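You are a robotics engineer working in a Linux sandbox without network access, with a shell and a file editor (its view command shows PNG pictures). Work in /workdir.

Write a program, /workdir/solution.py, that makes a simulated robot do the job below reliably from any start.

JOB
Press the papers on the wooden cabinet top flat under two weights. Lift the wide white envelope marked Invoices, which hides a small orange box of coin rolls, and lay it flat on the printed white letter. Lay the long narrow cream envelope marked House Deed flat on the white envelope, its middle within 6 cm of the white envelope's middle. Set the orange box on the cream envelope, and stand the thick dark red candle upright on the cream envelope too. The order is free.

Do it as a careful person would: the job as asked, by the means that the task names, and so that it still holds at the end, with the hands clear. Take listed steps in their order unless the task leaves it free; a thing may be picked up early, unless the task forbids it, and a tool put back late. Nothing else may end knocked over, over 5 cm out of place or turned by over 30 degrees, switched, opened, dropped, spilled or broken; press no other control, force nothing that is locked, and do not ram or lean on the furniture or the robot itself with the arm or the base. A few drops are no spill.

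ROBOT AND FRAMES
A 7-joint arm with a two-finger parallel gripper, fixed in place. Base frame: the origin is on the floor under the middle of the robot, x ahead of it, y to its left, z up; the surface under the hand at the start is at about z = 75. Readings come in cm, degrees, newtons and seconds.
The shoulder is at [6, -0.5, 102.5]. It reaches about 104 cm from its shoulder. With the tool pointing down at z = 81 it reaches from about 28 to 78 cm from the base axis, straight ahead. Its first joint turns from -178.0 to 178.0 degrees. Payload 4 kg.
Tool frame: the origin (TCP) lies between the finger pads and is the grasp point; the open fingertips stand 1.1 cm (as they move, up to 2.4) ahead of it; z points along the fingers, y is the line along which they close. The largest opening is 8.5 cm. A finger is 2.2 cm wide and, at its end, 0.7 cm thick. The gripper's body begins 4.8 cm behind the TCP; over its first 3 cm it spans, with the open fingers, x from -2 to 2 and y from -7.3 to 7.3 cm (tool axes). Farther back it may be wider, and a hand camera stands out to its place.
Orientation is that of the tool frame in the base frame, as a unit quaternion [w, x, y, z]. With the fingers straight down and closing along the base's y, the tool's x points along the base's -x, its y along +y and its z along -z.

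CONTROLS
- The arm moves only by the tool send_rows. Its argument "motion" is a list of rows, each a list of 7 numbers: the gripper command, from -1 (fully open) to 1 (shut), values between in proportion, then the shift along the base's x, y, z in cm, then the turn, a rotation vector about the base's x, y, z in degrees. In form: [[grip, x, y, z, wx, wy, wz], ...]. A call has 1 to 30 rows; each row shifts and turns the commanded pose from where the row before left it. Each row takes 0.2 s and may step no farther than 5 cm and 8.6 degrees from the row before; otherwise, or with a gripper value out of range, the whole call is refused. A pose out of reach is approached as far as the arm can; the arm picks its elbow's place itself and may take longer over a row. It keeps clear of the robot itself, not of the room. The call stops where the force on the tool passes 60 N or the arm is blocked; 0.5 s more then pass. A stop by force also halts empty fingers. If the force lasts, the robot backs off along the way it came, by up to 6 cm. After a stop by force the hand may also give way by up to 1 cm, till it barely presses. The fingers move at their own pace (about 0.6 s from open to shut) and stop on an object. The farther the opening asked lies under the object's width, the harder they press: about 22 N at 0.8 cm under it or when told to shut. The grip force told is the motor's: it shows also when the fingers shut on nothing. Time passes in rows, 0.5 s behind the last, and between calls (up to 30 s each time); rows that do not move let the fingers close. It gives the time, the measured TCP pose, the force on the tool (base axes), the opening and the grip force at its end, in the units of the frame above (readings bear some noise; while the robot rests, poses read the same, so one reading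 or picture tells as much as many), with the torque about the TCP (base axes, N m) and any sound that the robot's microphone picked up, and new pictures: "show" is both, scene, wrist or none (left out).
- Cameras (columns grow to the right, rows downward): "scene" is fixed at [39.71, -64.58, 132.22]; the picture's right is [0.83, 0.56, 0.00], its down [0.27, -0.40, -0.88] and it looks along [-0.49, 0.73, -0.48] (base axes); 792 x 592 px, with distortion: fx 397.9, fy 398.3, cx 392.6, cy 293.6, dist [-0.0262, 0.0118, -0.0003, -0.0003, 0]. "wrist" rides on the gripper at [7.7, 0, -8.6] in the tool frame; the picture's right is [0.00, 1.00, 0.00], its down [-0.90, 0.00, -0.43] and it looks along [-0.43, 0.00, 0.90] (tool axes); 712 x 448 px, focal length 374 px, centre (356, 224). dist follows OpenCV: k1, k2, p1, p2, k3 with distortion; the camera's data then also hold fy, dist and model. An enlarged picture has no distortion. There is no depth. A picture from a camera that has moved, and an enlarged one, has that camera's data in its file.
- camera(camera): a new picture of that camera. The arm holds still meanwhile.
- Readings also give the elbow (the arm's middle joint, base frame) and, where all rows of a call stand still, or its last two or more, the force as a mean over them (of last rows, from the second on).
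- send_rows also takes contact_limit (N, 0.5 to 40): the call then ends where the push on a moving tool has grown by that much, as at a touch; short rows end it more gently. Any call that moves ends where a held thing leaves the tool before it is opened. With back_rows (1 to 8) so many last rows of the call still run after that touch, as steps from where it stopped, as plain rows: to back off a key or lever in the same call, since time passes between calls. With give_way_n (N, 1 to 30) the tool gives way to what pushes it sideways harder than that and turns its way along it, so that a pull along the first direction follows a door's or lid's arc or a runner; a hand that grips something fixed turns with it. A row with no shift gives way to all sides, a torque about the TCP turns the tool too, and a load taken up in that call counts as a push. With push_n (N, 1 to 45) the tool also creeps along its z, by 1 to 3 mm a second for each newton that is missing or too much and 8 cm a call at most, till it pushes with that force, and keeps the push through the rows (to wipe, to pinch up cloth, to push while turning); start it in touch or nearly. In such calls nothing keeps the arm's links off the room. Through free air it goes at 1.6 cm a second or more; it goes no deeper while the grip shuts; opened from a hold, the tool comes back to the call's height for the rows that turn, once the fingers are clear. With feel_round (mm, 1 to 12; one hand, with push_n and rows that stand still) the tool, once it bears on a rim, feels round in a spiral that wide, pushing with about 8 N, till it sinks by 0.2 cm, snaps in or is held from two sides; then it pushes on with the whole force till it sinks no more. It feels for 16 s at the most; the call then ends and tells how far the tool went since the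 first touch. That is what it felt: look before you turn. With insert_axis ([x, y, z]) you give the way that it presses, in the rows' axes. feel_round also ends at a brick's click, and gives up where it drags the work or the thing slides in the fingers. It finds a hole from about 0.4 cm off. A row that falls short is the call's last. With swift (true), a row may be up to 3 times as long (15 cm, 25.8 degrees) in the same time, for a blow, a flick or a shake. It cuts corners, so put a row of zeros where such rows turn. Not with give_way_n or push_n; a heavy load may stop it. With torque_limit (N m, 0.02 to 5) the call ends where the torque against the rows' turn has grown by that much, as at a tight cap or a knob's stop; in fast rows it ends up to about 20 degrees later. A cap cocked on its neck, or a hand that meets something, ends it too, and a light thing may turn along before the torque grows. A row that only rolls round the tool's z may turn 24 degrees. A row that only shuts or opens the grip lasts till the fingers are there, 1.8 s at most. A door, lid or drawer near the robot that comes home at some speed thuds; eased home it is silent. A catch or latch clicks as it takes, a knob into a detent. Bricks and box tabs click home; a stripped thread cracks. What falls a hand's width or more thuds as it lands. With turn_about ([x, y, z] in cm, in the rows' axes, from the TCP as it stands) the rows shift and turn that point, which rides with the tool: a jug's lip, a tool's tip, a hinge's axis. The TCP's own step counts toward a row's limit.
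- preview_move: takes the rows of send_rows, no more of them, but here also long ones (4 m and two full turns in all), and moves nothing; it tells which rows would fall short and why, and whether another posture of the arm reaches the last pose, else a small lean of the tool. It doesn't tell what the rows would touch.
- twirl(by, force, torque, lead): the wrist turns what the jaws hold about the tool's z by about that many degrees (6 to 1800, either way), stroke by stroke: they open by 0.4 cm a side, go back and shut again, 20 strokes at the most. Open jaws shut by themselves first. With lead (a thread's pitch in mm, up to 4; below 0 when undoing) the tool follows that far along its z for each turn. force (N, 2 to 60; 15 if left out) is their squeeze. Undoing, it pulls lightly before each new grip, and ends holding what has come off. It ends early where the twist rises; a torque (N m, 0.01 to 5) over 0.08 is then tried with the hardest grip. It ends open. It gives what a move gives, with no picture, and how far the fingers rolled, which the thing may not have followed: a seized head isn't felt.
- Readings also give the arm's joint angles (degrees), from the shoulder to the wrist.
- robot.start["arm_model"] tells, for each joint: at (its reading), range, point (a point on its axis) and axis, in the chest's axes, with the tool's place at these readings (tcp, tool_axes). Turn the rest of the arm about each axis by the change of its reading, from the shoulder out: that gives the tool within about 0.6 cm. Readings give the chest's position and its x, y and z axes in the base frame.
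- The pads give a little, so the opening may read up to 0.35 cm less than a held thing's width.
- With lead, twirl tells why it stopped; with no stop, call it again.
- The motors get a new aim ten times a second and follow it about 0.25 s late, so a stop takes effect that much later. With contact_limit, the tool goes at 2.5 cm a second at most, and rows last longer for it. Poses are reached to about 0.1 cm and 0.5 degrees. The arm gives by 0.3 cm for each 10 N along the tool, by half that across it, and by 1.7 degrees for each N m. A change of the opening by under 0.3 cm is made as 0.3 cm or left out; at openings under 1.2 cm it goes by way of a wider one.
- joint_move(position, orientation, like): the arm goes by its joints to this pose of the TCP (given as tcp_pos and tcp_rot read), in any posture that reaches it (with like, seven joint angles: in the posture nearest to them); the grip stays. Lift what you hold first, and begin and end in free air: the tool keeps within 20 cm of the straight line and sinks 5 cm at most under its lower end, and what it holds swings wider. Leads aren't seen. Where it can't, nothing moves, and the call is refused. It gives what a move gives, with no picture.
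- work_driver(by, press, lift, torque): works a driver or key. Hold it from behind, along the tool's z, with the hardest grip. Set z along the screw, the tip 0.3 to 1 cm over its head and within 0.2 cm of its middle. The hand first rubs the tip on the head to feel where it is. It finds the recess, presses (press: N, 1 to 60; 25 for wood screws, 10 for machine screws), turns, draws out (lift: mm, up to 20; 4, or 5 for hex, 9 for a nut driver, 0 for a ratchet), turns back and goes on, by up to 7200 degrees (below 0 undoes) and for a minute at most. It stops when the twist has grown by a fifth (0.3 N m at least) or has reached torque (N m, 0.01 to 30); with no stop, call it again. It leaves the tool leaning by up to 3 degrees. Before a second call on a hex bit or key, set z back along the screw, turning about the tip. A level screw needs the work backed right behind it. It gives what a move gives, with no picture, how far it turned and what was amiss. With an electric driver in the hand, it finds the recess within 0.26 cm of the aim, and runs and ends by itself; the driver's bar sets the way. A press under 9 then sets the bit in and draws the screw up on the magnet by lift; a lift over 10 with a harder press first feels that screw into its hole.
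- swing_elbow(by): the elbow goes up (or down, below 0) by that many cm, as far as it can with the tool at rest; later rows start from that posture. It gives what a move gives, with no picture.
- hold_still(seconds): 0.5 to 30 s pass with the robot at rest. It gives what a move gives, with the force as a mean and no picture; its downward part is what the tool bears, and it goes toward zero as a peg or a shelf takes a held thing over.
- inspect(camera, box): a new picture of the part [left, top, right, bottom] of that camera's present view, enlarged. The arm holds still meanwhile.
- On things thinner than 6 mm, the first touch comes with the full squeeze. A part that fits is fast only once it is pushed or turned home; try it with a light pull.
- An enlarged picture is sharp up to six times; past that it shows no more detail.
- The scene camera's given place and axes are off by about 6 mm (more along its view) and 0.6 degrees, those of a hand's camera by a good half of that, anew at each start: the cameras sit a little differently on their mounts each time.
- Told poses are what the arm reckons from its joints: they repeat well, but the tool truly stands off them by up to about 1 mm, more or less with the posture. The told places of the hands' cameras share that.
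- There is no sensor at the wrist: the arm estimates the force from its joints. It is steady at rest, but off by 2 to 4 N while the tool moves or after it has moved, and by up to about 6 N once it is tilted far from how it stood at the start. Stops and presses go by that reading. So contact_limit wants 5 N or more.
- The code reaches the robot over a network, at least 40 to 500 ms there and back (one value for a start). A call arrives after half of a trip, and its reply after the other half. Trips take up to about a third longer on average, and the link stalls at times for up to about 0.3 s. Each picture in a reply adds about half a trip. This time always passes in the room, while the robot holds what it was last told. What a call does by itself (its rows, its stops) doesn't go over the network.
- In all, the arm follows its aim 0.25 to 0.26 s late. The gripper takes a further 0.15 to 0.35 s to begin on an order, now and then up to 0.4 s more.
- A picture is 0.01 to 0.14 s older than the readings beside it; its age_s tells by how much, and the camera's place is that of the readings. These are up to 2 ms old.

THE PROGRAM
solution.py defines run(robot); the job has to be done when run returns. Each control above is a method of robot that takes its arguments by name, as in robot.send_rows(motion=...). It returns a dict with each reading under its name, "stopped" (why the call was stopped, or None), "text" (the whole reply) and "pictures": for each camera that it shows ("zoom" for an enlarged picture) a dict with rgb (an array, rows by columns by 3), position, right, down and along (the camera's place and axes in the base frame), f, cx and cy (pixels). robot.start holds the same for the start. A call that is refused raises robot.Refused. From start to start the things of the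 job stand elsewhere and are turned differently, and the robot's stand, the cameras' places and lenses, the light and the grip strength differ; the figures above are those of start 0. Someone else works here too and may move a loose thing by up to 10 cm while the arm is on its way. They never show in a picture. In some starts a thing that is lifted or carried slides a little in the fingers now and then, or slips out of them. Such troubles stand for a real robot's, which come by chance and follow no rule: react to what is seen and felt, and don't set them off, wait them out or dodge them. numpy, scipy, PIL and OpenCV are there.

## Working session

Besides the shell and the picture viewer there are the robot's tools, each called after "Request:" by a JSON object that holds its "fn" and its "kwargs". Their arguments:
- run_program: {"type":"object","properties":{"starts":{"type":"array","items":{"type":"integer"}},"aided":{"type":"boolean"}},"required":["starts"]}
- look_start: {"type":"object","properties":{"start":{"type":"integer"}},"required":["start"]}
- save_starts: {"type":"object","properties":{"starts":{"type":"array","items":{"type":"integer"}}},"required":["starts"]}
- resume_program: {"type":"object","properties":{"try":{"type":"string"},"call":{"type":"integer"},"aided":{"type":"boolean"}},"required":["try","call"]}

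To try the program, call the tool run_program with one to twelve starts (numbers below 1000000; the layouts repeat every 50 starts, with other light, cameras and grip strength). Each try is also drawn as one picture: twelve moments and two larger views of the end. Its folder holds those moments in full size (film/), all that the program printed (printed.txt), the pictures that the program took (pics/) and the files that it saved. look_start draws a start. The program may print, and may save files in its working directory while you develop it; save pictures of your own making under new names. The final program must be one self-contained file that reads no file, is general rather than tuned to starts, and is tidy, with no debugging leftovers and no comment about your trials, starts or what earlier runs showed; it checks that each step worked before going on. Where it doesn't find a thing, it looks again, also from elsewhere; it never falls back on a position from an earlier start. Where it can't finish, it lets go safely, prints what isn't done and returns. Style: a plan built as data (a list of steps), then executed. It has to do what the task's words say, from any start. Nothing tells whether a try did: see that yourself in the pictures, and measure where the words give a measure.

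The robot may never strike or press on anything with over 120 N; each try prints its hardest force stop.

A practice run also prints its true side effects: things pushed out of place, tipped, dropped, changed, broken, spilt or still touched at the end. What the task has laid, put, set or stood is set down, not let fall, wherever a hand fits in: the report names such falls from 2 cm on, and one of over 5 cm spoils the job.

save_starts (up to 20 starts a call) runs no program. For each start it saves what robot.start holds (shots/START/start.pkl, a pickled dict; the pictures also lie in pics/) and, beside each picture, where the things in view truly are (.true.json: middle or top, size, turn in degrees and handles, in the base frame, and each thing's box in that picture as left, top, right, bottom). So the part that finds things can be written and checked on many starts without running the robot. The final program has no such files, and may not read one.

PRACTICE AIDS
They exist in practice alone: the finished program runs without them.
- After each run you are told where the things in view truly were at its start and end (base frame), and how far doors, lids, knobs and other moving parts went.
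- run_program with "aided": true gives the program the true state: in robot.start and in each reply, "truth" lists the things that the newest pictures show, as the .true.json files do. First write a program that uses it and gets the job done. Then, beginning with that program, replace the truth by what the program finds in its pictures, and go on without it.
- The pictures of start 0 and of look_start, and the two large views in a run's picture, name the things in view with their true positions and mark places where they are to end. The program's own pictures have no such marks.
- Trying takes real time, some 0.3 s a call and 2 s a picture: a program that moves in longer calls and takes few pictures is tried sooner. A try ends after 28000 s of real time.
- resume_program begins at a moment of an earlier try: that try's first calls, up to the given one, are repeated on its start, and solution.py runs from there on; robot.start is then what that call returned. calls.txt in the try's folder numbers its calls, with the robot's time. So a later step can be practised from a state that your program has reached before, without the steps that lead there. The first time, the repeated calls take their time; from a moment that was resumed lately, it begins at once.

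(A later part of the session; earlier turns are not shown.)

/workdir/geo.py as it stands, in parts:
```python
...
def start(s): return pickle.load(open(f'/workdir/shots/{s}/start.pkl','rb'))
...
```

View /workdir/v/a.png

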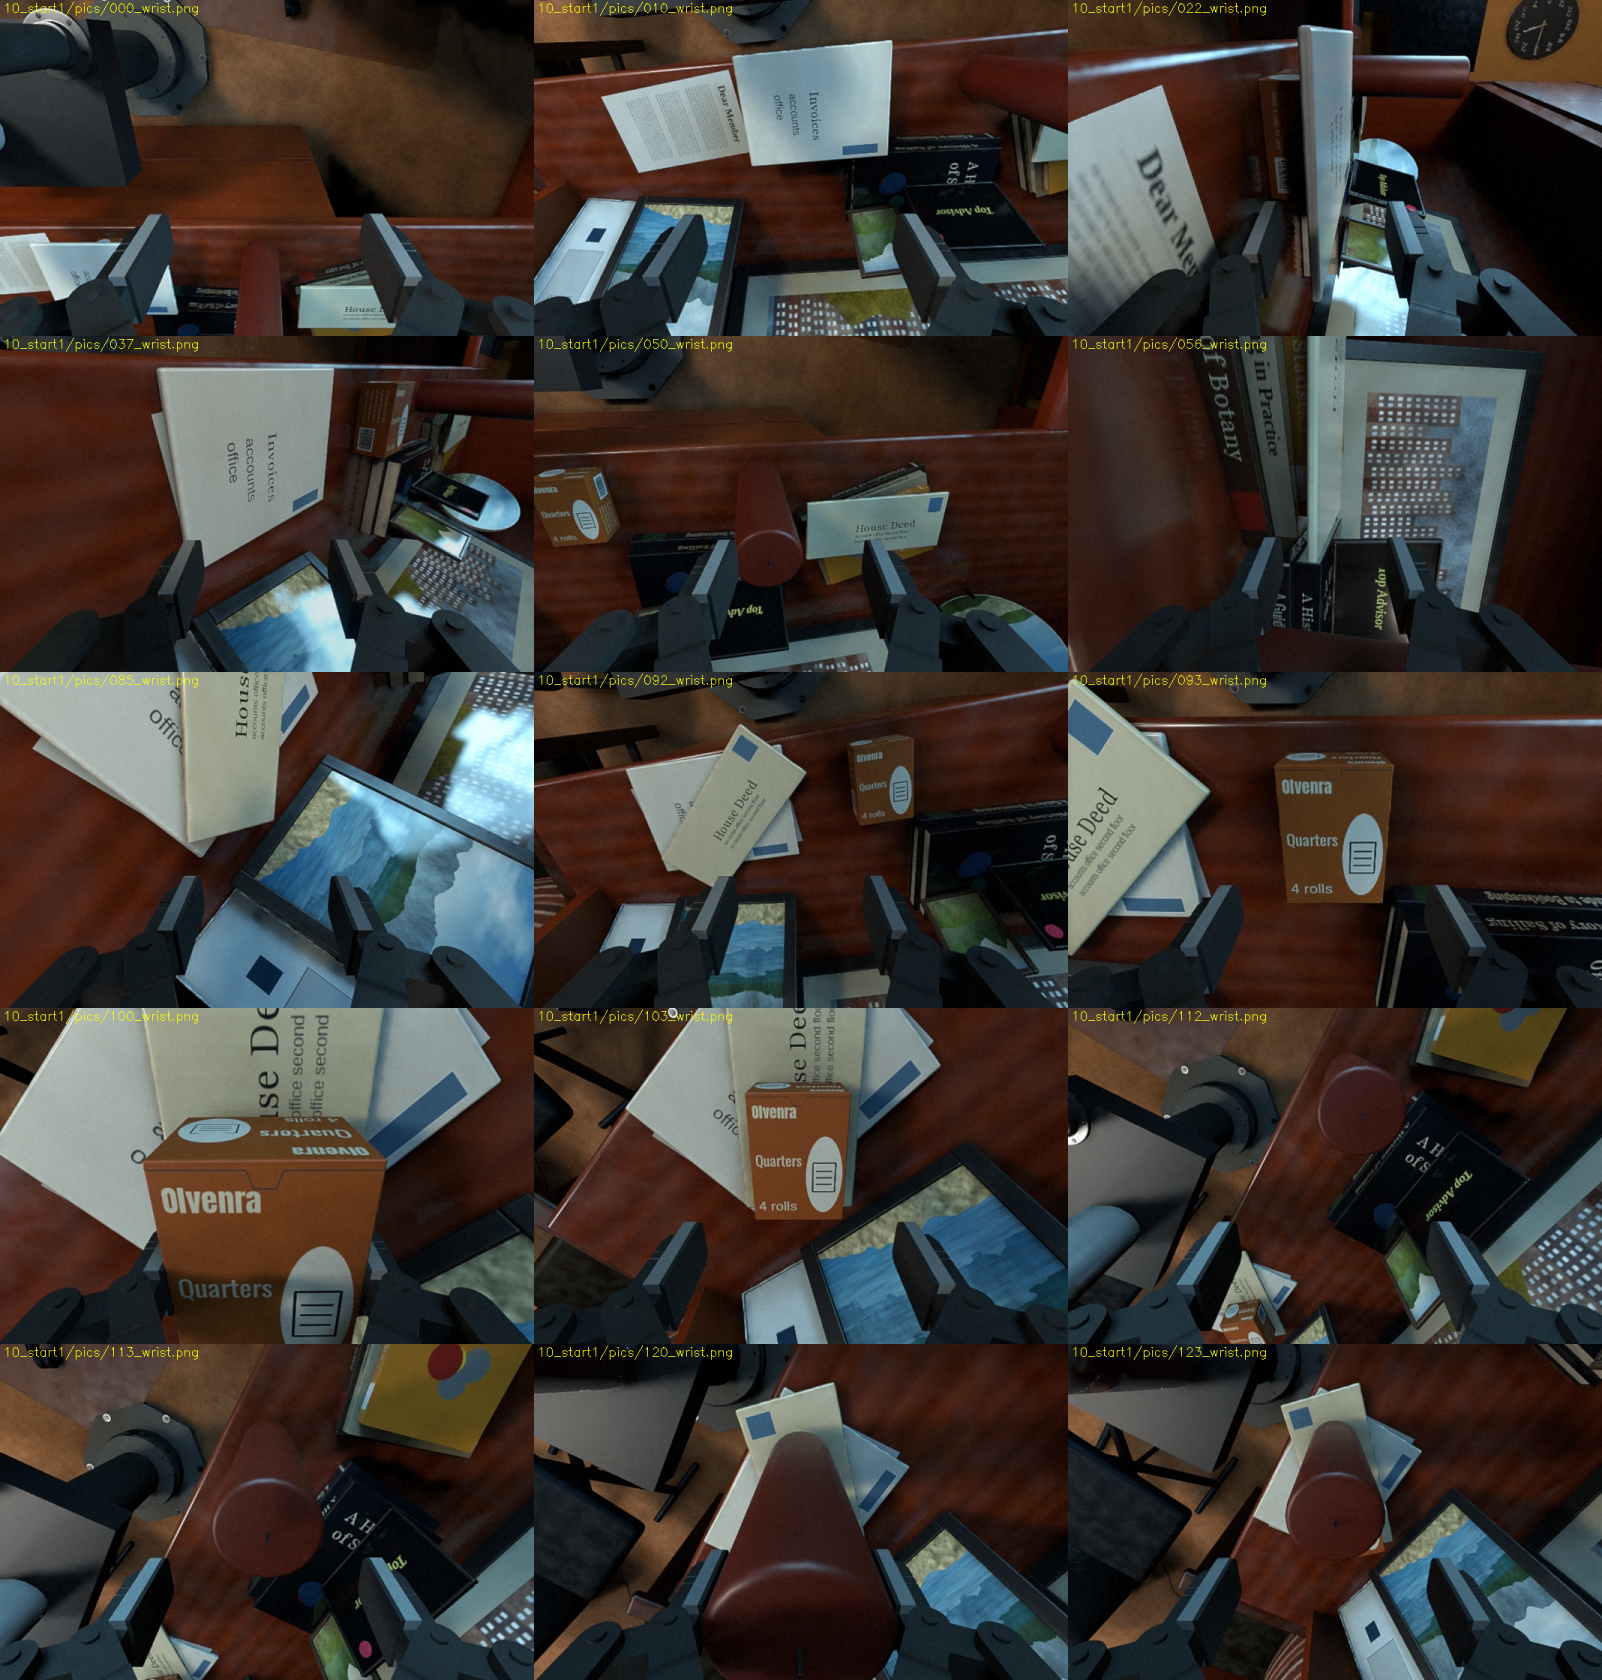

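View /workdir/start0/pics/000_scene.png

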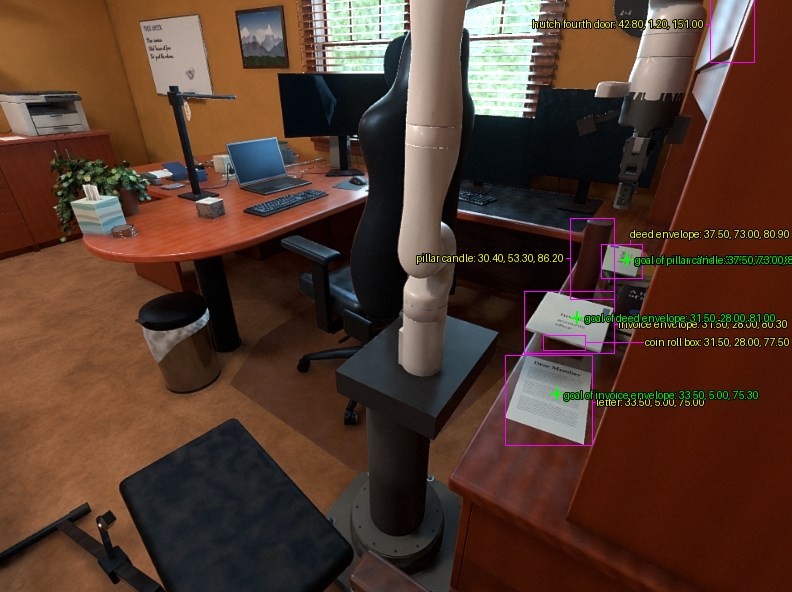

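```bash
cd /workdir && cp solution.py aided_old.py && python3 - <<'E'
import pickle,json,numpy as np
for s in range(0,30):
    st=pickle.load(open(f'shots/{s}/start.pkl','rb'))
    print(s,st['tcp_pos'],np.round(st['tcp_rot'],2),np.round(st['joint angles']).astype(int))
print(json.load(open('shots/0/pics/000_scene.true.json')) if True else '')
E
cat runs/010_start1/log.txt | grep -v ' jm ' | cut -c1-230
```

```text
0 [36.35, 9.7, 115.35] [0. 0. 1. 0.] [  4   1 -14  86   0  93 162]
1 [1.11, 45.39, 106.64] [ 0.  0.  1. -0.] [95 20 -1 78  0 82 84]
2 [16.3, 33.89, 109.99] [0. 0. 1. 0.] [ 73   6   0  91   0  84 107]
3 [19.88, 31.94, 112.74] [0. 0. 1. 0.] [ 66   5   0  87   0  89 114]
4 [45.97, -0.92, 107.96] [0. 0. 1. 0.] [  53   35   96   88  -35   95 -140]
5 [16.77, 33.69, 116.04] [0. 0. 1. 0.] [ 74   5   2  80   0  95 108]
6 [40.2, 22.24, 111.8] [-0.  0.  1.  0.] [ 20  14 -17  78   4  89 143]
7 [35.43, 12.67, 112.75] [0. 0. 1. 0.] [123 -18  78  92  18  92 135]
8 [-5.56, 37.24, 106.03] [-0. -0.  1.  0.] [ 75  16 -42  90  11  78  62]
9 [31.06, 21.22, 112.81] [0. 0. 1. 0.] [ 36   2  -4  89   0  89 140]
10 [36.57, 8.97, 116.56] [ 0. -0.  1.  0.] [  0   1 -16  84   0  95 164]
11 [25.27, 27.95, 112.01] [0. 0. 1. 0.] [ 55   3   0  89   0  87 125]
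12 [37.9, 25.98, 114.06] [0. 0. 1. 0.] [ 37  14  -3  74   1  93 140]
13 [31.91, 19.96, 116.26] [0. 0. 1. 0.] [ 31   2  -7  83   0  95 142]
14 [10.44, 36.17, 109.39] [-0. -0.  1.  0.] [82  7  0 90  0 83 97]
15 [-1.79, 37.58, 114.99] [ 0. -0.  1.  0.] [ 94  10 -10  77   2  94  77]
16 [17.6, 33.23, 110.46] [0. 0. 1. 0.] [ 69   5  -1  90   0  85 109]
17 [30.19, 35.42, 105.61] [0. 0. 1. 0.] [ 53  17  -4  85   1  79 123]
18 [36.0, 10.94, 108.16] [0. 0. 1. 0.] [  2   2 -18  98   1  80 160]
19 [36.39, 9.52, 116.55] [0. 0. 1. 0.] [  1   1 -17  83   0  95 162]
20 [3.69, 37.46, 107.05] [ 0. -0.  1.  0.] [93  9  0 92  0 79 87]
21 [37.1, 6.29, 112.28] [ 0. -0.  1. -0.] [-100  -24  -76   90  -24   95 -157]
22 [33.21, 17.69, 113.89] [0. 0. 1. 0.] [ 22   2 -10  88   0  90 147]
23 [5.08, 37.27, 111.75] [0. 0. 1. 0.] [90  8 -1 85  0 87 89]
24 [47.78, -4.56, 106.08] [0. 0. 1. 0.] [-52  40 -87  84  39  92 148]
25 [31.07, 21.19, 105.83] [0. 0. 1. 0.] [ 32   4  -8 101   0  76 139]
26 [21.91, 30.57, 116.01] [0. 0. 1. 0.] [ 62   4   0  81   0  95 118]
27 [19.66, 40.66, 108.56] [0. 0. 1. 0.] [ 71  16   0  80   0  84 109]
28 [37.58, 1.75, 103.53] [0. 0. 1. 0.] [  83    8   90  108   -8   72 -170]
29 [27.96, 36.53, 105.76] [0. 0. 1. 0.] [ 57  16  -2  85   1  79 121]
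{'time_s': 0.0, 'things': [{'name': 'invoice envelope', 'centre': [31.5, 28.0, 80.3], 'size': [16.5, 21.5, 0.7], 'yaw': 0.0, 'tilt': 0, 'foot_top_z': [80.0, 80.7], 'box': [524, 291, 614, 353]}, {'name': 'letter', 'centre': [33.5, 5.0, 75.0], 'corners': [[39.3, 16.5, 75.0], [25.4, 15.0, 75.0], [27.7, -6.5, 75.0], [41.6, -5.0, 75.0]], 'top_z': 75.0, 'own_corners': [[27.7, -6.5, 75.0], [41.6, -5.0, 75.0], [39.3, 16.5, 75.0], [25.4, 15.0, 75.0]], 'lies_open': 1.0, 'box': [505, 355, 592, 445]}, {'name': 'deed envelope', 'centre': [37.5, 73.0, 80.9], 'size': [24.0, 10.5, 0.6], 'yaw': 90.0, 'tilt': 0, 'foot_top_z': [80.6, 81.2], 'box': [601, 244, 642, 278]}, {'name': 'coin roll box', 'centre': [31.5, 28.0, 77.5], 'size': [7.0, 10.0, 5.0], 'yaw': 90.0, 'tilt': 0, 'foot_top_z': [75.0, 80.0], 'box': [543, 335, 585, 350]}, {'name': 'pillar candle', 'centre': [30.4, 53.3, 86.2], 'size': [6.6, 6.6, 22.5], 'yaw': -31.0, 'tilt': 0, 'foot_top_z': [75.0, 97.5], 'box': [570, 218, 614, 299]}, {'name': 'framed lake photo', 'centre': [54.5, 2.8, 88.3], 'size': [20.0, 14.6, 26.6], 'yaw': -97.0, 'tilt': 0, 'foot_top_z': [75.0, 101.6]}, {'name': 'hutch fourth door', 'centre': [42.8, 1.2, 151.0], 'handles': [[42.8, 16.9, 134.4]], 'moves': 'turns', 'axis': [0.0, 0.0, 1.0], 'pivot': [42.1, -18.1, 134.0], 'now': 0.0, 'shut_open': [0.0, 95.0], 'box': [710, -9, 754, 62]}, {'name': 'pale blue award panel', 'centre': [53.1, -12.4, 87.7], 'size': [10.0, 12.8, 25.3], 'yaw': -100.0, 'tilt': 0, 'foot_top_z': [75.0, 100.3]}, {'name': 'small framed photo', 'centre': [52.0, 36.7, 86.2], 'size': [8.5, 5.6, 12.3], 'yaw': -85.0, 'tilt': 0, 'foot_top_z': [80.0, 92.3]}]}
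0 start [  1.1  45.4 106.6] q[95, 20, -1, 78, 0, 82, 84] c0.0 F[0.0, 0.0, 0.0] T[0.0, 0.0, 0.0] w8.53 0.1   invo [31.5, 18.0, 80.3] y0.0 t0 rel[-30.3 -27.3  26.5] lett [33.5, -5.0, 75.0] yNone tNone rel[-32.3 -50.3  31.8] deed [37
16 look [ 29.4  16.2 112. ] q[43, -4, 8, 97, 1, 87, 139] c4.0 F[-0.9, -2.9, 0.0] T[0.37, -0.05, -0.02] w8.53 0.0  
37 pre [31.5  3.6 82. ] q[-49, 69, -3, 115, 138, -78, 90] c3.7 F[-2.6, 0.2, -3.2] T[0.38, -0.04, -0.45] w4.96 0.0  
39 in [31.4  8.5 82. ] q[-46, 70, -6, 120, 133, -71, 94] c2.2 F[-0.9, -1.9, -2.5] T[0.33, -0.21, -0.27] w4.96 0.1  
42 raise [31.5  8.2 82.5] q[-47, 70, -7, 120, 133, -72, 94] c2.5 F[-1.7, 1.2, -1.6] T[0.11, -0.13, -0.3] w1.76 0.0   invo [31.5, 18.4, 81.0] y1.0 t7 rel[ 0.1 -0.4 10.3]
44 shut [31.5  8.1 82. ] q[-47, 72, -7, 119, 134, -73, 93] c2.2 F[-2.5, -0.2, 0.0] T[0.34, -0.21, -0.31] w0.69 45.2   invo [31.5, 18.4, 81.2] y0.0 t5 rel[-0.   0.2 10.3]
45 lift [31.5  8.1 83.4] q[-48, 72, -7, 119, 134, -74, 93] c2.7 F[-2.2, -1.1, -3.3] T[0.2, -0.09, -0.35] w0.69 45.1   invo [31.5, 18.4, 82.8] y0.0 t3 rel[-0.   0.  10.3]
48 carry [ 33.  -10.9  82.9] q[-57, 73, 0, 89, 146, -102, 80] c3.8 F[0.0, 3.0, -3.3] T[0.17, -0.2, -0.06] w0.69 44.6   invo [32.9, -0.6, 82.4] y0.0 t3 rel[ 0.1  0.1 10.3]
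50 tilt [ 33.  -15.   81.4] q[-57, 68, 3, 87, 148, -97, 80] c3.5 F[-3.1, -0.3, -2.9] T[0.23, -0.16, -0.36] w0.69 44.8   invo [33.0, -5.1, 78.7] y0.0 t16 rel[ 0.   0.1 10.2]
51 loosen [ 33.  -14.8  81.9] q[-57, 67, 3, 88, 148, -97, 79] c3.6 F[-1.8, -0.8, -5.1] T[0.69, -0.09, -0.19] w2.0 0.2   invo [33.0, -5.0, 78.4] y0.0 t16 rel[ 0.  -0.6 10.4]
53 lower [ 33.  -13.8  79.9] q[-53, 59, 6, 97, 148, -83, 80] c4.8 F[-2.2, -1.0, -2.4] T[0.3, -0.29, -0.26] w5.96 0.4   invo [33.0, -5.0, 76.6] y0.0 t7 rel[-0.   1.6  9.3] lett [33.5, -4.9, 75.0] yNone tNone rel[-0.5  0.2 10.2]
55 steep [ 33.  -14.2  79.6] q[-49, 51, 7, 104, 148, -72, 80] c5.0 F[-0.7, -1.8, -1.3] T[0.19, -0.1, -0.14] w5.96 0.5   invo [33.0, -4.8, 76.3] y0.0 t5 rel[-0.   3.8  9.2]
58 out [ 33.1 -17.8  79.5] q[-51, 53, 9, 98, 150, -76, 79] c3.2 F[-2.9, 0.8, -0.3] T[-0.04, -0.31, -0.25] w5.96 0.0   invo [33.1, -4.9, 75.4] y0.0 t0 rel[-0.1  5.7 12.3]
60 up [ 32.9 -18.9  87.5] q[-51, 45, 10, 95, 152, -86, 75] c2.9 F[-1.2, -1.0, -0.3] T[0.09, -0.16, -0.15] w5.96 0.1  
82 look [ 22.  45. 110.] q[37, 22, -47, 78, 14, 77, 98] c6.1 F[-0.4, -1.3, -0.5] T[0.17, -0.19, -0.05] w5.96 0.0  
96 pre [28.6 52.3 82.6] q[89, 71, -16, 95, -83, -95, 107] c5.3 F[-5.9, -0.6, -1.6] T[0.05, -0.37, -0.05] w4.96 0.1  
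98 in [32.7 53.1 82.7] q[85, 71, -14, 95, -79, -92, 107] c5.3 F[-7.1, 0.0, -0.3] T[0.03, -0.22, -0.19] w4.96 0.0  
100 raise [32.6 53.1 82.7] q[86, 72, -13, 94, -79, -93, 106] c4.9 F[-6.5, -0.4, -0.7] T[0.04, -0.25, -0.05] w1.6 0.5   deed [37.9, 63.2, 81.6] y91.0 t5 rel[ 9.  -0.4  7. ]
102 shut [32.6 53.  82.2] q[86, 73, -13, 94, -79, -93, 106] c4.5 F[-6.0, -1.6, 0.4] T[0.09, -0.17, 0.16] w0.6 43.9   deed [37.9, 63.1, 81.6] y91.0 t6 rel[9.  0.1 7. ]
103 lift [32.6 53.1 85. ] q[86, 71, -12, 95, -78, -96, 107] c6.0 F[-6.5, 0.3, -0.8] T[-0.09, -0.15, -0.22] w0.6 43.1   deed [37.9, 63.1, 84.7] y91.0 t3 rel[8.9 0.1 7. ]
105 lift2 [32.6 53.  92.1] q[86, 61, -14, 98, -80, -94, 113] c6.2 F[-6.6, -1.6, -3.1] T[0.06, -0.53, 0.08] w0.6 43.2   deed [38.0, 63.1, 91.5] y91.0 t5 rel[9. 0. 7.]
106 lift2 [32.6 53.1 99. ] q[84, 52, -16, 100, -81, -93, 120] c6.7 F[-5.5, -0.5, -1.7] T[-0.03, -0.17, 0.02] w0.6 43.3   deed [37.9, 63.1, 98.5] y91.0 t5 rel[8.9 0.1 7. ]
108 lift2 [ 32.7  53.  106.2] q[84, 44, -16, 99, -83, -92, 129] c6.7 F[-6.3, -1.0, -1.6] T[0.05, -0.19, 0.08] w0.6 43.0   deed [38.0, 63.1, 105.6] y91.0 t5 rel[9. 0. 7.]
138 tilt [ 36.3 -14.7  80.6] q[-70, 59, 2, 116, 123, -70, 85] c5.7 F[-5.8, 0.7, 2.8] T[0.75, -0.22, -0.35] w0.6 43.5   invo [33.0, -5.0, 75.4] y0.0 t0 rel[ 8.7 -2.9  7. ] lett [33.5, -5.0, 75.0] yNone tNone rel[ 8.3 -3.1  7.5] dee
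140 loosen [ 36.6 -14.8  80.9] q[-70, 57, 1, 118, 122, -69, 87] c6.2 F[-4.9, -0.8, -1.1] T[0.13, -0.4, -0.47] w2.0 0.3   invo [33.0, -5.0, 75.4] y-1.0 t0 rel[ 9.1 -2.7  6.9] lett [33.5, -5.1, 75.0] yNone tNone rel[ 8.7 -3.   7.3] 
142 lower [ 37.2 -13.9  80.6] q[-67, 54, 2, 121, 120, -64, 85] c6.6 F[-4.1, -1.3, -1.7] T[0.3, -0.46, -0.23] w6.01 0.2   deed [33.6, -3.6, 76.9] y133.0 t5 rel[ 9.4 -0.4  6.7]
144 steep [ 37.  -14.2  80.2] q[-60, 46, 4, 124, 119, -55, 80] c6.3 F[-3.2, -0.5, 0.6] T[0.03, -0.27, -0.26] w6.01 0.1   deed [33.8, -3.5, 76.0] y134.0 t0 rel[9.3 1.  7.4]
146 out [ 34.9 -16.5  80.2] q[-63, 46, 6, 122, 123, -58, 80] c7.2 F[-3.2, -0.6, -0.4] T[0.16, -0.34, -0.24] w6.01 0.0  
148 up [ 34.2 -17.4  88.2] q[-63, 34, 9, 120, 131, -67, 68] c7.6 F[-2.5, -1.5, -1.8] T[0.34, -0.31, -0.17] w6.01 0.1  
164 look [ 28.9   7.9 105.1] q[26, -9, 6, 113, 1, 75, 150] c4.5 F[-1.1, -2.1, 0.8] T[0.3, -0.24, 0.07] w6.01 0.0  
168 go [31.4 18.  87.4] q[34, 16, -2, 125, 1, 39, 144] c4.5 F[-1.0, -2.1, 2.1] T[0.32, -0.08, 0.04] w8.36 0.1  
170 go [31.5 18.  78. ] q[34, 30, -2, 131, 3, 19, 142] c7.0 F[0.2, -1.8, 2.4] T[0.2, 0.01, -0.01] w8.36 0.1  
172 shut [31.5 18.  78. ] q[33, 30, -2, 131, 3, 18, 142] c6.8 F[-1.6, -0.3, -0.9] T[-0.08, -0.36, -0.09] w6.85 44.1  
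173 lift [31.5 18.  79.5] q[33, 28, -2, 130, 4, 22, 141] c7.3 F[-1.9, -2.1, -9.9] T[0.28, -0.27, -0.02] w6.85 43.3   coin [31.5, 18.0, 79.0] y90.0 t1 rel[0.  0.  0.5]
174 lift [31.5 18.  81. ] q[33, 26, -3, 130, 4, 25, 141] c7.7 F[-3.0, -0.5, -10.9] T[0.14, -0.49, -0.07] w6.85 43.8   coin [31.5, 18.1, 80.5] y90.0 t1 rel[0.  0.1 0.5]
176 carry [34.4  5.4 81. ] q[12, 24, 2, 134, -2, 23, 149] c5.3 F[-1.6, -1.1, -9.0] T[0.25, -0.24, -0.01] w6.85 43.8   coin [34.4, 5.5, 80.4] y67.0 t0 rel[-0.   0.1  0.6]
179 carry [37.3 -7.1 81. ] q[-8, 26, 7, 129, -7, 26, 154] c3.4 F[-1.3, -0.6, -8.5] T[0.1, -0.28, -0.01] w6.85 43.8   coin [37.3, -7.1, 80.5] y44.0 t0 rel[0.  0.  0.5]
181 set [37.3 -7.1 79.3] q[-9, 29, 5, 129, -7, 22, 155] c3.3 F[-0.7, -0.1, -6.5] T[0.02, -0.13, 0.0] w6.85 43.6 stopped in row 5: the force on the tool changed by as much as was asked; the commanded pose now lies on the row's line
182 open [37.3 -7.1 79.3] q[-9, 29, 5, 129, -7, 22, 155] c3.4 F[-1.5, -1.0, 0.5] T[0.29, -0.28, -0.01] w8.53 0.0   deed [33.7, -3.5, 76.0] y134.0 t0 rel[ 5.1 -0.1  3.3]
184 go [37.3 -7.1 91. ] q[-7, 12, 7, 121, -2, 46, 150] c1.7 F[-0.5, -1.9, -0.7] T[0.3, -0.17, -0.05] w8.53 0.0  
196 look [ 30.   40.3 108.2] q[47, 23, -19, 72, 7, 86, 55] c5.5 F[-0.1, -2.6, 0.4] T[0.32, -0.03, -0.15] w8.53 0.1  
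198 go [ 30.   44.1 102.2] q[50, 29, -18, 74, 9, 78, 51] c6.0 F[0.3, -2.0, 0.9] T[0.33, -0.01, -0.05] w8.53 0.0  
200 go [30.  44.2 94.6] q[50, 33, -18, 83, 10, 67, 50] c5.7 F[-1.4, -0.1, 1.6] T[0.19, -0.16, -0.01] w8.53 0.1  
202 shut [30.  44.2 94.8] q[50, 32, -18, 83, 11, 66, 50] c6.0 F[-0.7, -2.1, -0.6] T[0.39, -0.23, -0.04] w6.59 44.7   pill [30.0, 44.2, 86.3] y11.0 t0 rel[-0.  -0.   8.5]
203 lift [30.  44.2 96.2] q[50, 32, -18, 81, 10, 69, 50] c6.0 F[-0.7, -2.1, -6.0] T[0.41, -0.15, -0.04] w6.59 44.7   pill [30.0, 44.2, 87.7] y10.0 t0 rel[ 0.  -0.   8.5]
204 lift [30.  44.2 97.7] q[50, 31, -19, 80, 10, 71, 50] c5.9 F[-0.9, -1.2, -7.3] T[0.21, -0.13, -0.04] w6.59 44.3   pill [30.0, 44.2, 89.2] y10.0 t0 rel[-0.  -0.   8.5]
207 carry [30.  22.3 97.7] q[27, 8, -18, 112, 3, 61, 74] c1.7 F[-2.1, 0.7, -5.9] T[-0.14, -0.35, 0.01] w6.59 44.5   pill [30.0, 22.3, 89.2] y10.0 t0 rel[-0.   0.1  8.5]
210 carry [30.   0.4 97.7] q[4, -4, 3, 124, 0, 60, 118] c1.9 F[-0.3, 1.5, -5.9] T[-0.19, 0.06, -0.02] w6.59 44.3   pill [30.0, 0.4, 89.2] y10.0 t0 rel[-0.   0.   8.5]
212 set [30.   0.4 96.1] q[4, -3, 3, 127, 0, 56, 120] c1.8 F[-1.8, -1.1, -6.0] T[0.14, -0.32, -0.09] w6.59 44.2 stopped in row 6: the force on the tool changed by as much as was asked; the commanded pose now lies on the row's line
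214 open [30.   0.4 96.1] q[4, -3, 3, 127, 0, 56, 120] c1.8 F[-1.2, -2.5, 1.2] T[0.32, -0.09, -0.02] w8.53 0.1   invo [33.0, -5.2, 75.4] y-1.0 t0 rel[-6.6 -0.2 20.7] deed [33.7, -3.6, 76.0] y135.0 t0 rel[-5.5  1.2 20.1] pill [30.2
216 go [ 29.9   0.5 105.7] q[4, -9, 3, 113, 1, 76, 118] c2.3 F[-2.5, -1.8, -0.5] T[0.18, -0.39, 0.01] w8.53 0.1   invo [33.0, -5.1, 75.4] y-1.0 t0 rel[-6.3 -0.2 30.3]
```

```bash
mkdir -p /workdir/src && cd /workdir/src && cat > a_base.py <<'E'
"""Stack two envelopes on the letter and weigh them down with the coin box and the candle.

Lengths are in cm and angles in degrees, in the robot's base frame unless noted.
"""
from dataclasses import dataclass, replace
from typing import Callable

import cv2
import numpy as np
from scipy.optimize import least_squares
from scipy.spatial.transform import Rotation

TOP = 75.0
UP = np.array([0.0, 0.0, 1.0])


class Trouble(Exception):
    """Something did not go as it should; the step has to start over from a new look."""


# ---------------------------------------------------------------- geometry

def sin(angle):
    return np.sin(np.radians(angle))


def cos(angle):
    return np.cos(np.radians(angle))


def norm(vectors):
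    return np.linalg.norm(vectors, axis=-1)


def unit(vectors):
    return vectors / norm(vectors)[..., None]


def wrap(angle, period=360):
    return (angle + period / 2) % period - period / 2


def heading(azimuth):
    return np.array([cos(azimuth), sin(azimuth), 0.0])


def bearing(vector):
    return np.degrees(np.arctan2(vector[1], vector[0]))


def turn(axis, angle):
    """Rotation matrix, or a stack of them, about a unit axis."""
    x, y, z = axis
    k = np.array([[0.0, -z, y], [z, 0.0, -x], [-y, x, 0.0]])
    angle = np.asarray(angle)[..., None, None]
    return np.eye(3) + sin(angle) * k + (1 - cos(angle)) * (k @ k)


def aim(azimuth, dip):
    """Tool axes with the fingers one above the other, pointing along azimuth and down by dip."""
    return turn(UP, azimuth) @ turn((0, 1, 0), dip) @ np.array([[0, 0, 1], [1, 0, 0], [0, 1, 0]])


def downward(course):
    """Tool axes with the fingers straight down and the camera looking along course."""
    return aim(course + 90, 90)


E
cat > b_kin.py <<'E'
# ---------------------------------------------------------------- arm model and path planning

JOINT_POINTS = np.array([[6, 0, 89.64], [6, -0.54, 102.48], [6, -1.175, 123.515],
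                         [6, -0.54, 144.555], [6, 0.1, 165.4], [6, 0.115, 175.995],
                         [6, 0.135, 192.74], [6, 0.135, 206.945]])
JOINT_AXES = np.array([[0, 0, 1], [0, 1, 0], [0, 0, -1], [0, 1, 0], [0, 0, -1], [0, 1, 0],
                       [0, 0, -1.0]])
JOINT_LOW = np.array([-175, -126, -175, 2, -175, -117, -175])
JOINT_HIGH = np.array([175, 126, 175, 145, 175, 117, 175])
JOINT_SWEEP = np.array([0.6, 0.6, 0.42, 0.42, 0.24, 0.24, 0.15])
UPPER_ARM, FOREARM, WRIST_TO_TCP = 42.08, 31.44, 30.95
FULL_OPENING = 8.5
CAMERA_PLACE = np.array([7.7, 0.0, -8.6])
HAND_BALLS = np.array([(0, 0, -25, 4.5), (0, 0, -20, 4.2), (0, 0, -15, 4.2), (0, 0, -10.5, 4.1),
                       (6, 2.5, -16, 2.5), (6, -2.5, -16, 2.5), (8, 0, -10, 2.4),
                       (-4.3, 0, -10.4, 2.4)])
OWN_BLOCKS = [((-10, -12.5, 0), (15.3, 22.5, 74)), ((-11, 9, 146), (5, 27, 162))]
OWN_POSTS = [((-7, 18), 3.2, 160)]
OWN_BASE = ((6, 0), 6.5, 108)


def tip_reach(opening):
    """How far the fingertips stand ahead of the TCP."""
    return np.sqrt(5.75 ** 2 - (opening / 2 - 0.57) ** 2) - 3.3


def finger_balls(opening):
    h = opening / 2
    shape = [(4.3 + 0.15 * h, -6.3 - 0.45 * h, 2.0), (1.4 + h, -2.8 - 0.25 * h, 2.0),
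             (0.4 + h, 1.2 - 0.25 * h, 1.3)]
    return np.array([(0, side * y, z, radius) for side in (1, -1) for y, z, radius in shape])


def forward(joints):
    """Joint points (the TCP last), joint axes and tool axes for each row of joint angles."""
    rot = np.broadcast_to(np.eye(3), (len(joints), 3, 3))
    points, axes = [np.broadcast_to(JOINT_POINTS[0], (len(joints), 3))], []
    for i, axis in enumerate(JOINT_AXES):
        axes.append(rot @ axis)
        rot = rot @ turn(axis, joints[:, i])
        points.append(points[-1] + rot @ (JOINT_POINTS[i + 1] - JOINT_POINTS[i]))
    return np.stack(points, 1), np.stack(axes, 1), rot * [-1, -1, 1]


def inverse(pos, rot, swivels, wrist):
    """Joint angles for one tool pose, a row for each elbow swivel, and how far each row misses.

    wrist is +1 or -1, the side to which the wrist bends.
    """
    reach = pos - WRIST_TO_TCP * rot[:, 2] - JOINT_POINTS[1]
    along = unit(reach)
    above = unit(UP - along * along[2])
    k = (UPPER_ARM ** 2 + reach @ reach - FOREARM ** 2) / (2 * UPPER_ARM * norm(reach))
    k = np.clip(k, -1, 1)
    around = np.outer(cos(swivels), above) + np.outer(sin(swivels), np.cross(along, above))
    upper = k * along + np.sqrt(1 - k * k) * around
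    joints = np.zeros((len(swivels), 7))
    frame = np.broadcast_to(np.eye(3), (len(swivels), 3, 3))
    for i, link, bend in ((0, upper, 1), (2, reach - UPPER_ARM * upper, 1), (4, rot[:, 2], wrist)):
        x, y, z = (link[..., None] * frame).sum(1).T
        joints[:, i] = JOINT_AXES[i, 2] * bearing((bend * x, bend * y))
        joints[:, i + 1] = bend * bearing((z, np.hypot(x, y)))
        frame = frame @ turn(JOINT_AXES[i], joints[:, i]) @ turn((0, 1, 0), joints[:, i + 1])
    joints[:, 6] = -bearing((-rot[:, 0] @ frame).T)
    for remaining in (2, 1, 0):
        points, axes, reached = forward(joints)
        miss = np.c_[pos - points[:, 7], 15 * np.cross(reached, rot[None], axis=1).sum(2)]
        if remaining:
            jac = np.concatenate([np.cross(axes, points[:, 7:] - points[:, :7]), 30 * axes], 2)
            step = jac @ np.linalg.solve(jac.mT @ jac + np.eye(6), miss[..., None])
            joints += np.degrees(step[..., 0])
    twisted = abs(wrap(joints[:, 2])) > 90
    joints[twisted] = joints[twisted] * [1, -1, 1, 1, 1, 1, 1] + [180, 0, 180, 0, 0, 0, 0]
    return wrap(joints), norm(miss)


def signed_distance(excess):
    return norm(np.maximum(excess, 0)) + np.minimum(excess.max(-1), 0)


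def block_distance(points, low, high):
    return signed_distance(np.maximum(np.array(low) - points, points - np.array(high)))


def post_distance(points, centre, radius, top):
    return signed_distance(np.stack([norm(points[..., :2] - centre) - radius,
                                     points[..., 2] - top], -1))


@dataclass
class Room:
    """What the arm keeps clear of: blocks (low, high) and upright posts (centre, radius, top)."""
    blocks: list
    posts: list

    def distance(self, points):
        return np.min([block_distance(points, *block) for block in OWN_BLOCKS + self.blocks]
                      + [post_distance(points, *post) for post in OWN_POSTS + self.posts], 0)

    def clearance(self, joints, tool_balls):
        """Least gap to the room, to the robot itself and to the joint stops, for each row."""
        points, axes, rot = forward(joints)
        shoulder, elbow, wrist = points[:, 1], points[:, 3], points[:, 5]
        arm = ([shoulder + t * (elbow - shoulder) for t in (0.3, 0.45, 0.6, 0.75)]
               + [elbow + t * axes[:, 3] for t in (-2.5, 2.5)]
               + [elbow + t * (wrist - elbow) for t in (0.25, 0.45, 0.65, 0.82)]
               + [wrist + t * axes[:, 5] for t in (-2, 2)])
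        hand = np.vstack([HAND_BALLS, tool_balls])
        balls = np.concatenate([np.stack(arm, 1), points[:, 7:] + hand[:, :3] @ rot.mT], 1)
        radii = np.r_[[5.5] * 6, [4.8] * 4, [4.2] * 2, hand[:, 3]]
        to_upper_arm = norm(balls[:, 13:, None] - balls[:, None, :4]).min(2) - radii[0]
        gaps = [self.distance(balls) - radii, post_distance(balls[:, 4:], *OWN_BASE) - radii[4:],
                to_upper_arm - radii[13:], (joints - JOINT_LOW) / 2, (JOINT_HIGH - joints) / 2]
        return np.hstack(gaps).min(1)


def sweep(a, b):
    """Roughly how far the arm's parts travel between two postures."""
    return norm((a - b) * JOINT_SWEEP)


def plan_route(start, goal, slack, margin, tries=4000):
    """Postures from start to goal, joined by straight joint moves on which slack keeps margin."""
    rng = np.random.default_rng(0)
    at_start, at_goal = slack(np.array([start, goal]))

    def allowed(postures):
        near_ends = np.minimum(at_start + 0.15 * sweep(postures, start),
                               at_goal + 0.15 * sweep(postures, goal))
        return (slack(postures) >= np.minimum(margin, near_ends - 0.3)).all()

    def free(a, b):
        return allowed(np.linspace(a, b, int(sweep(a, b) / 1.5) + 2))

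    def connect():
        trees = [[[start]], [[goal]]]
        for i in range(tries):
            grown, other = trees[i % 2], trees[1 - i % 2]
            if i % 3:
                spread = (12 + i / 100) / np.maximum(JOINT_SWEEP, 0.3)
                wish = start + (goal - start) * rng.random() + rng.normal(size=7) * spread
            else:
                wish = other[rng.integers(len(other))][-1]
            branch = grown[sweep(np.array([b[-1] for b in grown]), wish).argmin()]
            new = branch[-1] + (wish - branch[-1]) * min(1, 9 / sweep(wish, branch[-1]))
            if free(branch[-1], new):
                grown.append(branch + [new])
                facing = other[sweep(np.array([b[-1] for b in other]), new).argmin()]
                if free(new, facing[-1]):
                    return (grown[-1] + facing[::-1])[::-1 if i % 2 else 1]
        raise Trouble("the arm finds no free way")

    if free(start, goal):
        return [start, goal]
    corners = connect()
    path = np.vstack([np.linspace(a, b, int(sweep(a, b) / 1.5) + 1, endpoint=False)
                      for a, b in zip(corners, corners[1:])] + [goal])
    for _ in range(500):
        i, j = np.sort(rng.choice(len(path), 2, replace=False))
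        straighter = np.where(rng.random(7) < rng.uniform(0.2, 1.3),
                              np.linspace(path[i], path[j], j - i + 1), path[i:j + 1])
        if allowed(straighter):
            path[i:j + 1] = straighter
    kept = [0]
    while kept[-1] < len(path) - 1:
        ahead = range(len(path) - 1, kept[-1] + 1, -1)
        kept.append(next((j for j in ahead if free(path[kept[-1]], path[j])), kept[-1] + 1))
    return list(path[kept])


E
cat a_base.py b_kin.py > ../k1.py; cd ..; cat > t2.py <<'E'
from k1 import *
import time
np.set_printoptions(precision=1,suppress=True,linewidth=200)
def room(o,K):
    B=[(o+a,o+b) for a,b in [([24.5,-200,0],[90,200,75]),([42,-200,126],[90,200,200]),([42.4,-200,0],[90,-18,200]),([46,-200,0],[90,200,102]),([-60,35,0],[-24,200,140]),([39,33,0],[56,57,80]),([26.5,24.5,0],[36.5,31.5,80]),([30,62,0],[50,86,80.6])]]
    return Room(B,[((o+K)[:2],3.3,98.5)])
deed=np.array([(x,0,z,.5) for x in np.linspace(-2,22,7) for z in (0,5,10.3)])
def best(R,p,rot,fl,balls):
    psi=np.arange(-90,91,10.);q,e=inverse(p,rot,psi,fl);sc=np.minimum(R.clearance(q,balls),4.5)-abs(psi)*.01-abs(q[:,2])*.02-100*(e>.1);return q[sc.argmax()]
for o in [(0,0),(0,-5),(0,-10),(5,-5),(15,-10)]:
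  for K in [(28,45),(33,54)]:
    o3=np.array([*o,0.]);R=room(o3,np.array([*K,0]));balls=np.vstack([finger_balls(.6),deed])
    a=best(R,o3+[32.6,63,88],aim(10,5),-1,balls);b=best(R,o3+[36,-3,84],aim(55,15),-1,balls)
    def slack(q):
        P,_,rot=forward(q);com=P[:,7]+rot@[10,0,5]
        return np.min([R.clearance(q,balls),com[:,0]-o[0]-25,(np.degrees(np.arcsin(rot[:,2,1]))-55)/2],0)
    t=time.time()
    try: path=plan_route(a,b,slack,2)
    except Trouble: print(o,K,'fail',time.time()-t);continue
    Q=np.vstack([np.linspace(u,v,20) for u,v in zip(path,path[1:])]);P=forward(Q)[0][:,7]
    print(o,K,round(time.time()-t,1),len(path),round(sum(sweep(u,v) for u,v in zip(path,path[1:]))),round(sweep(a,b)),P[:,2].max().round(),slack(Q).min().round(1),np.degrees(np.arccos(forward(Q)[2][:,2,1])).max().round())
E
python3 t2.py
```

```text
(0, 0) (28, 45) 6.5 12 125 110 116.0 1.8 26.0
(0, 0) (33, 54) 4.5 9 126 110 117.0 2.0 28.0
(0, -5) (28, 45) 10.9 10 131 111 119.0 2.0 29.0
(0, -5) (33, 54) 8.3 8 132 111 117.0 2.0 28.0
(0, -10) (28, 45) 11.9 12 130 112 117.0 2.0 23.0
(0, -10) (33, 54) 10.3 12 127 112 115.0 1.9 25.0
(5, -5) (28, 45) 5.0 11 116 103 119.0 2.0 27.0
(5, -5) (33, 54) 5.1 11 117 103 117.0 2.0 29.0
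(15, -10) (28, 45) 4.0 11 101 90 117.0 2.0 24.0
(15, -10) (33, 54) 3.8 10 98 90 116.0 2.0 26.0
```

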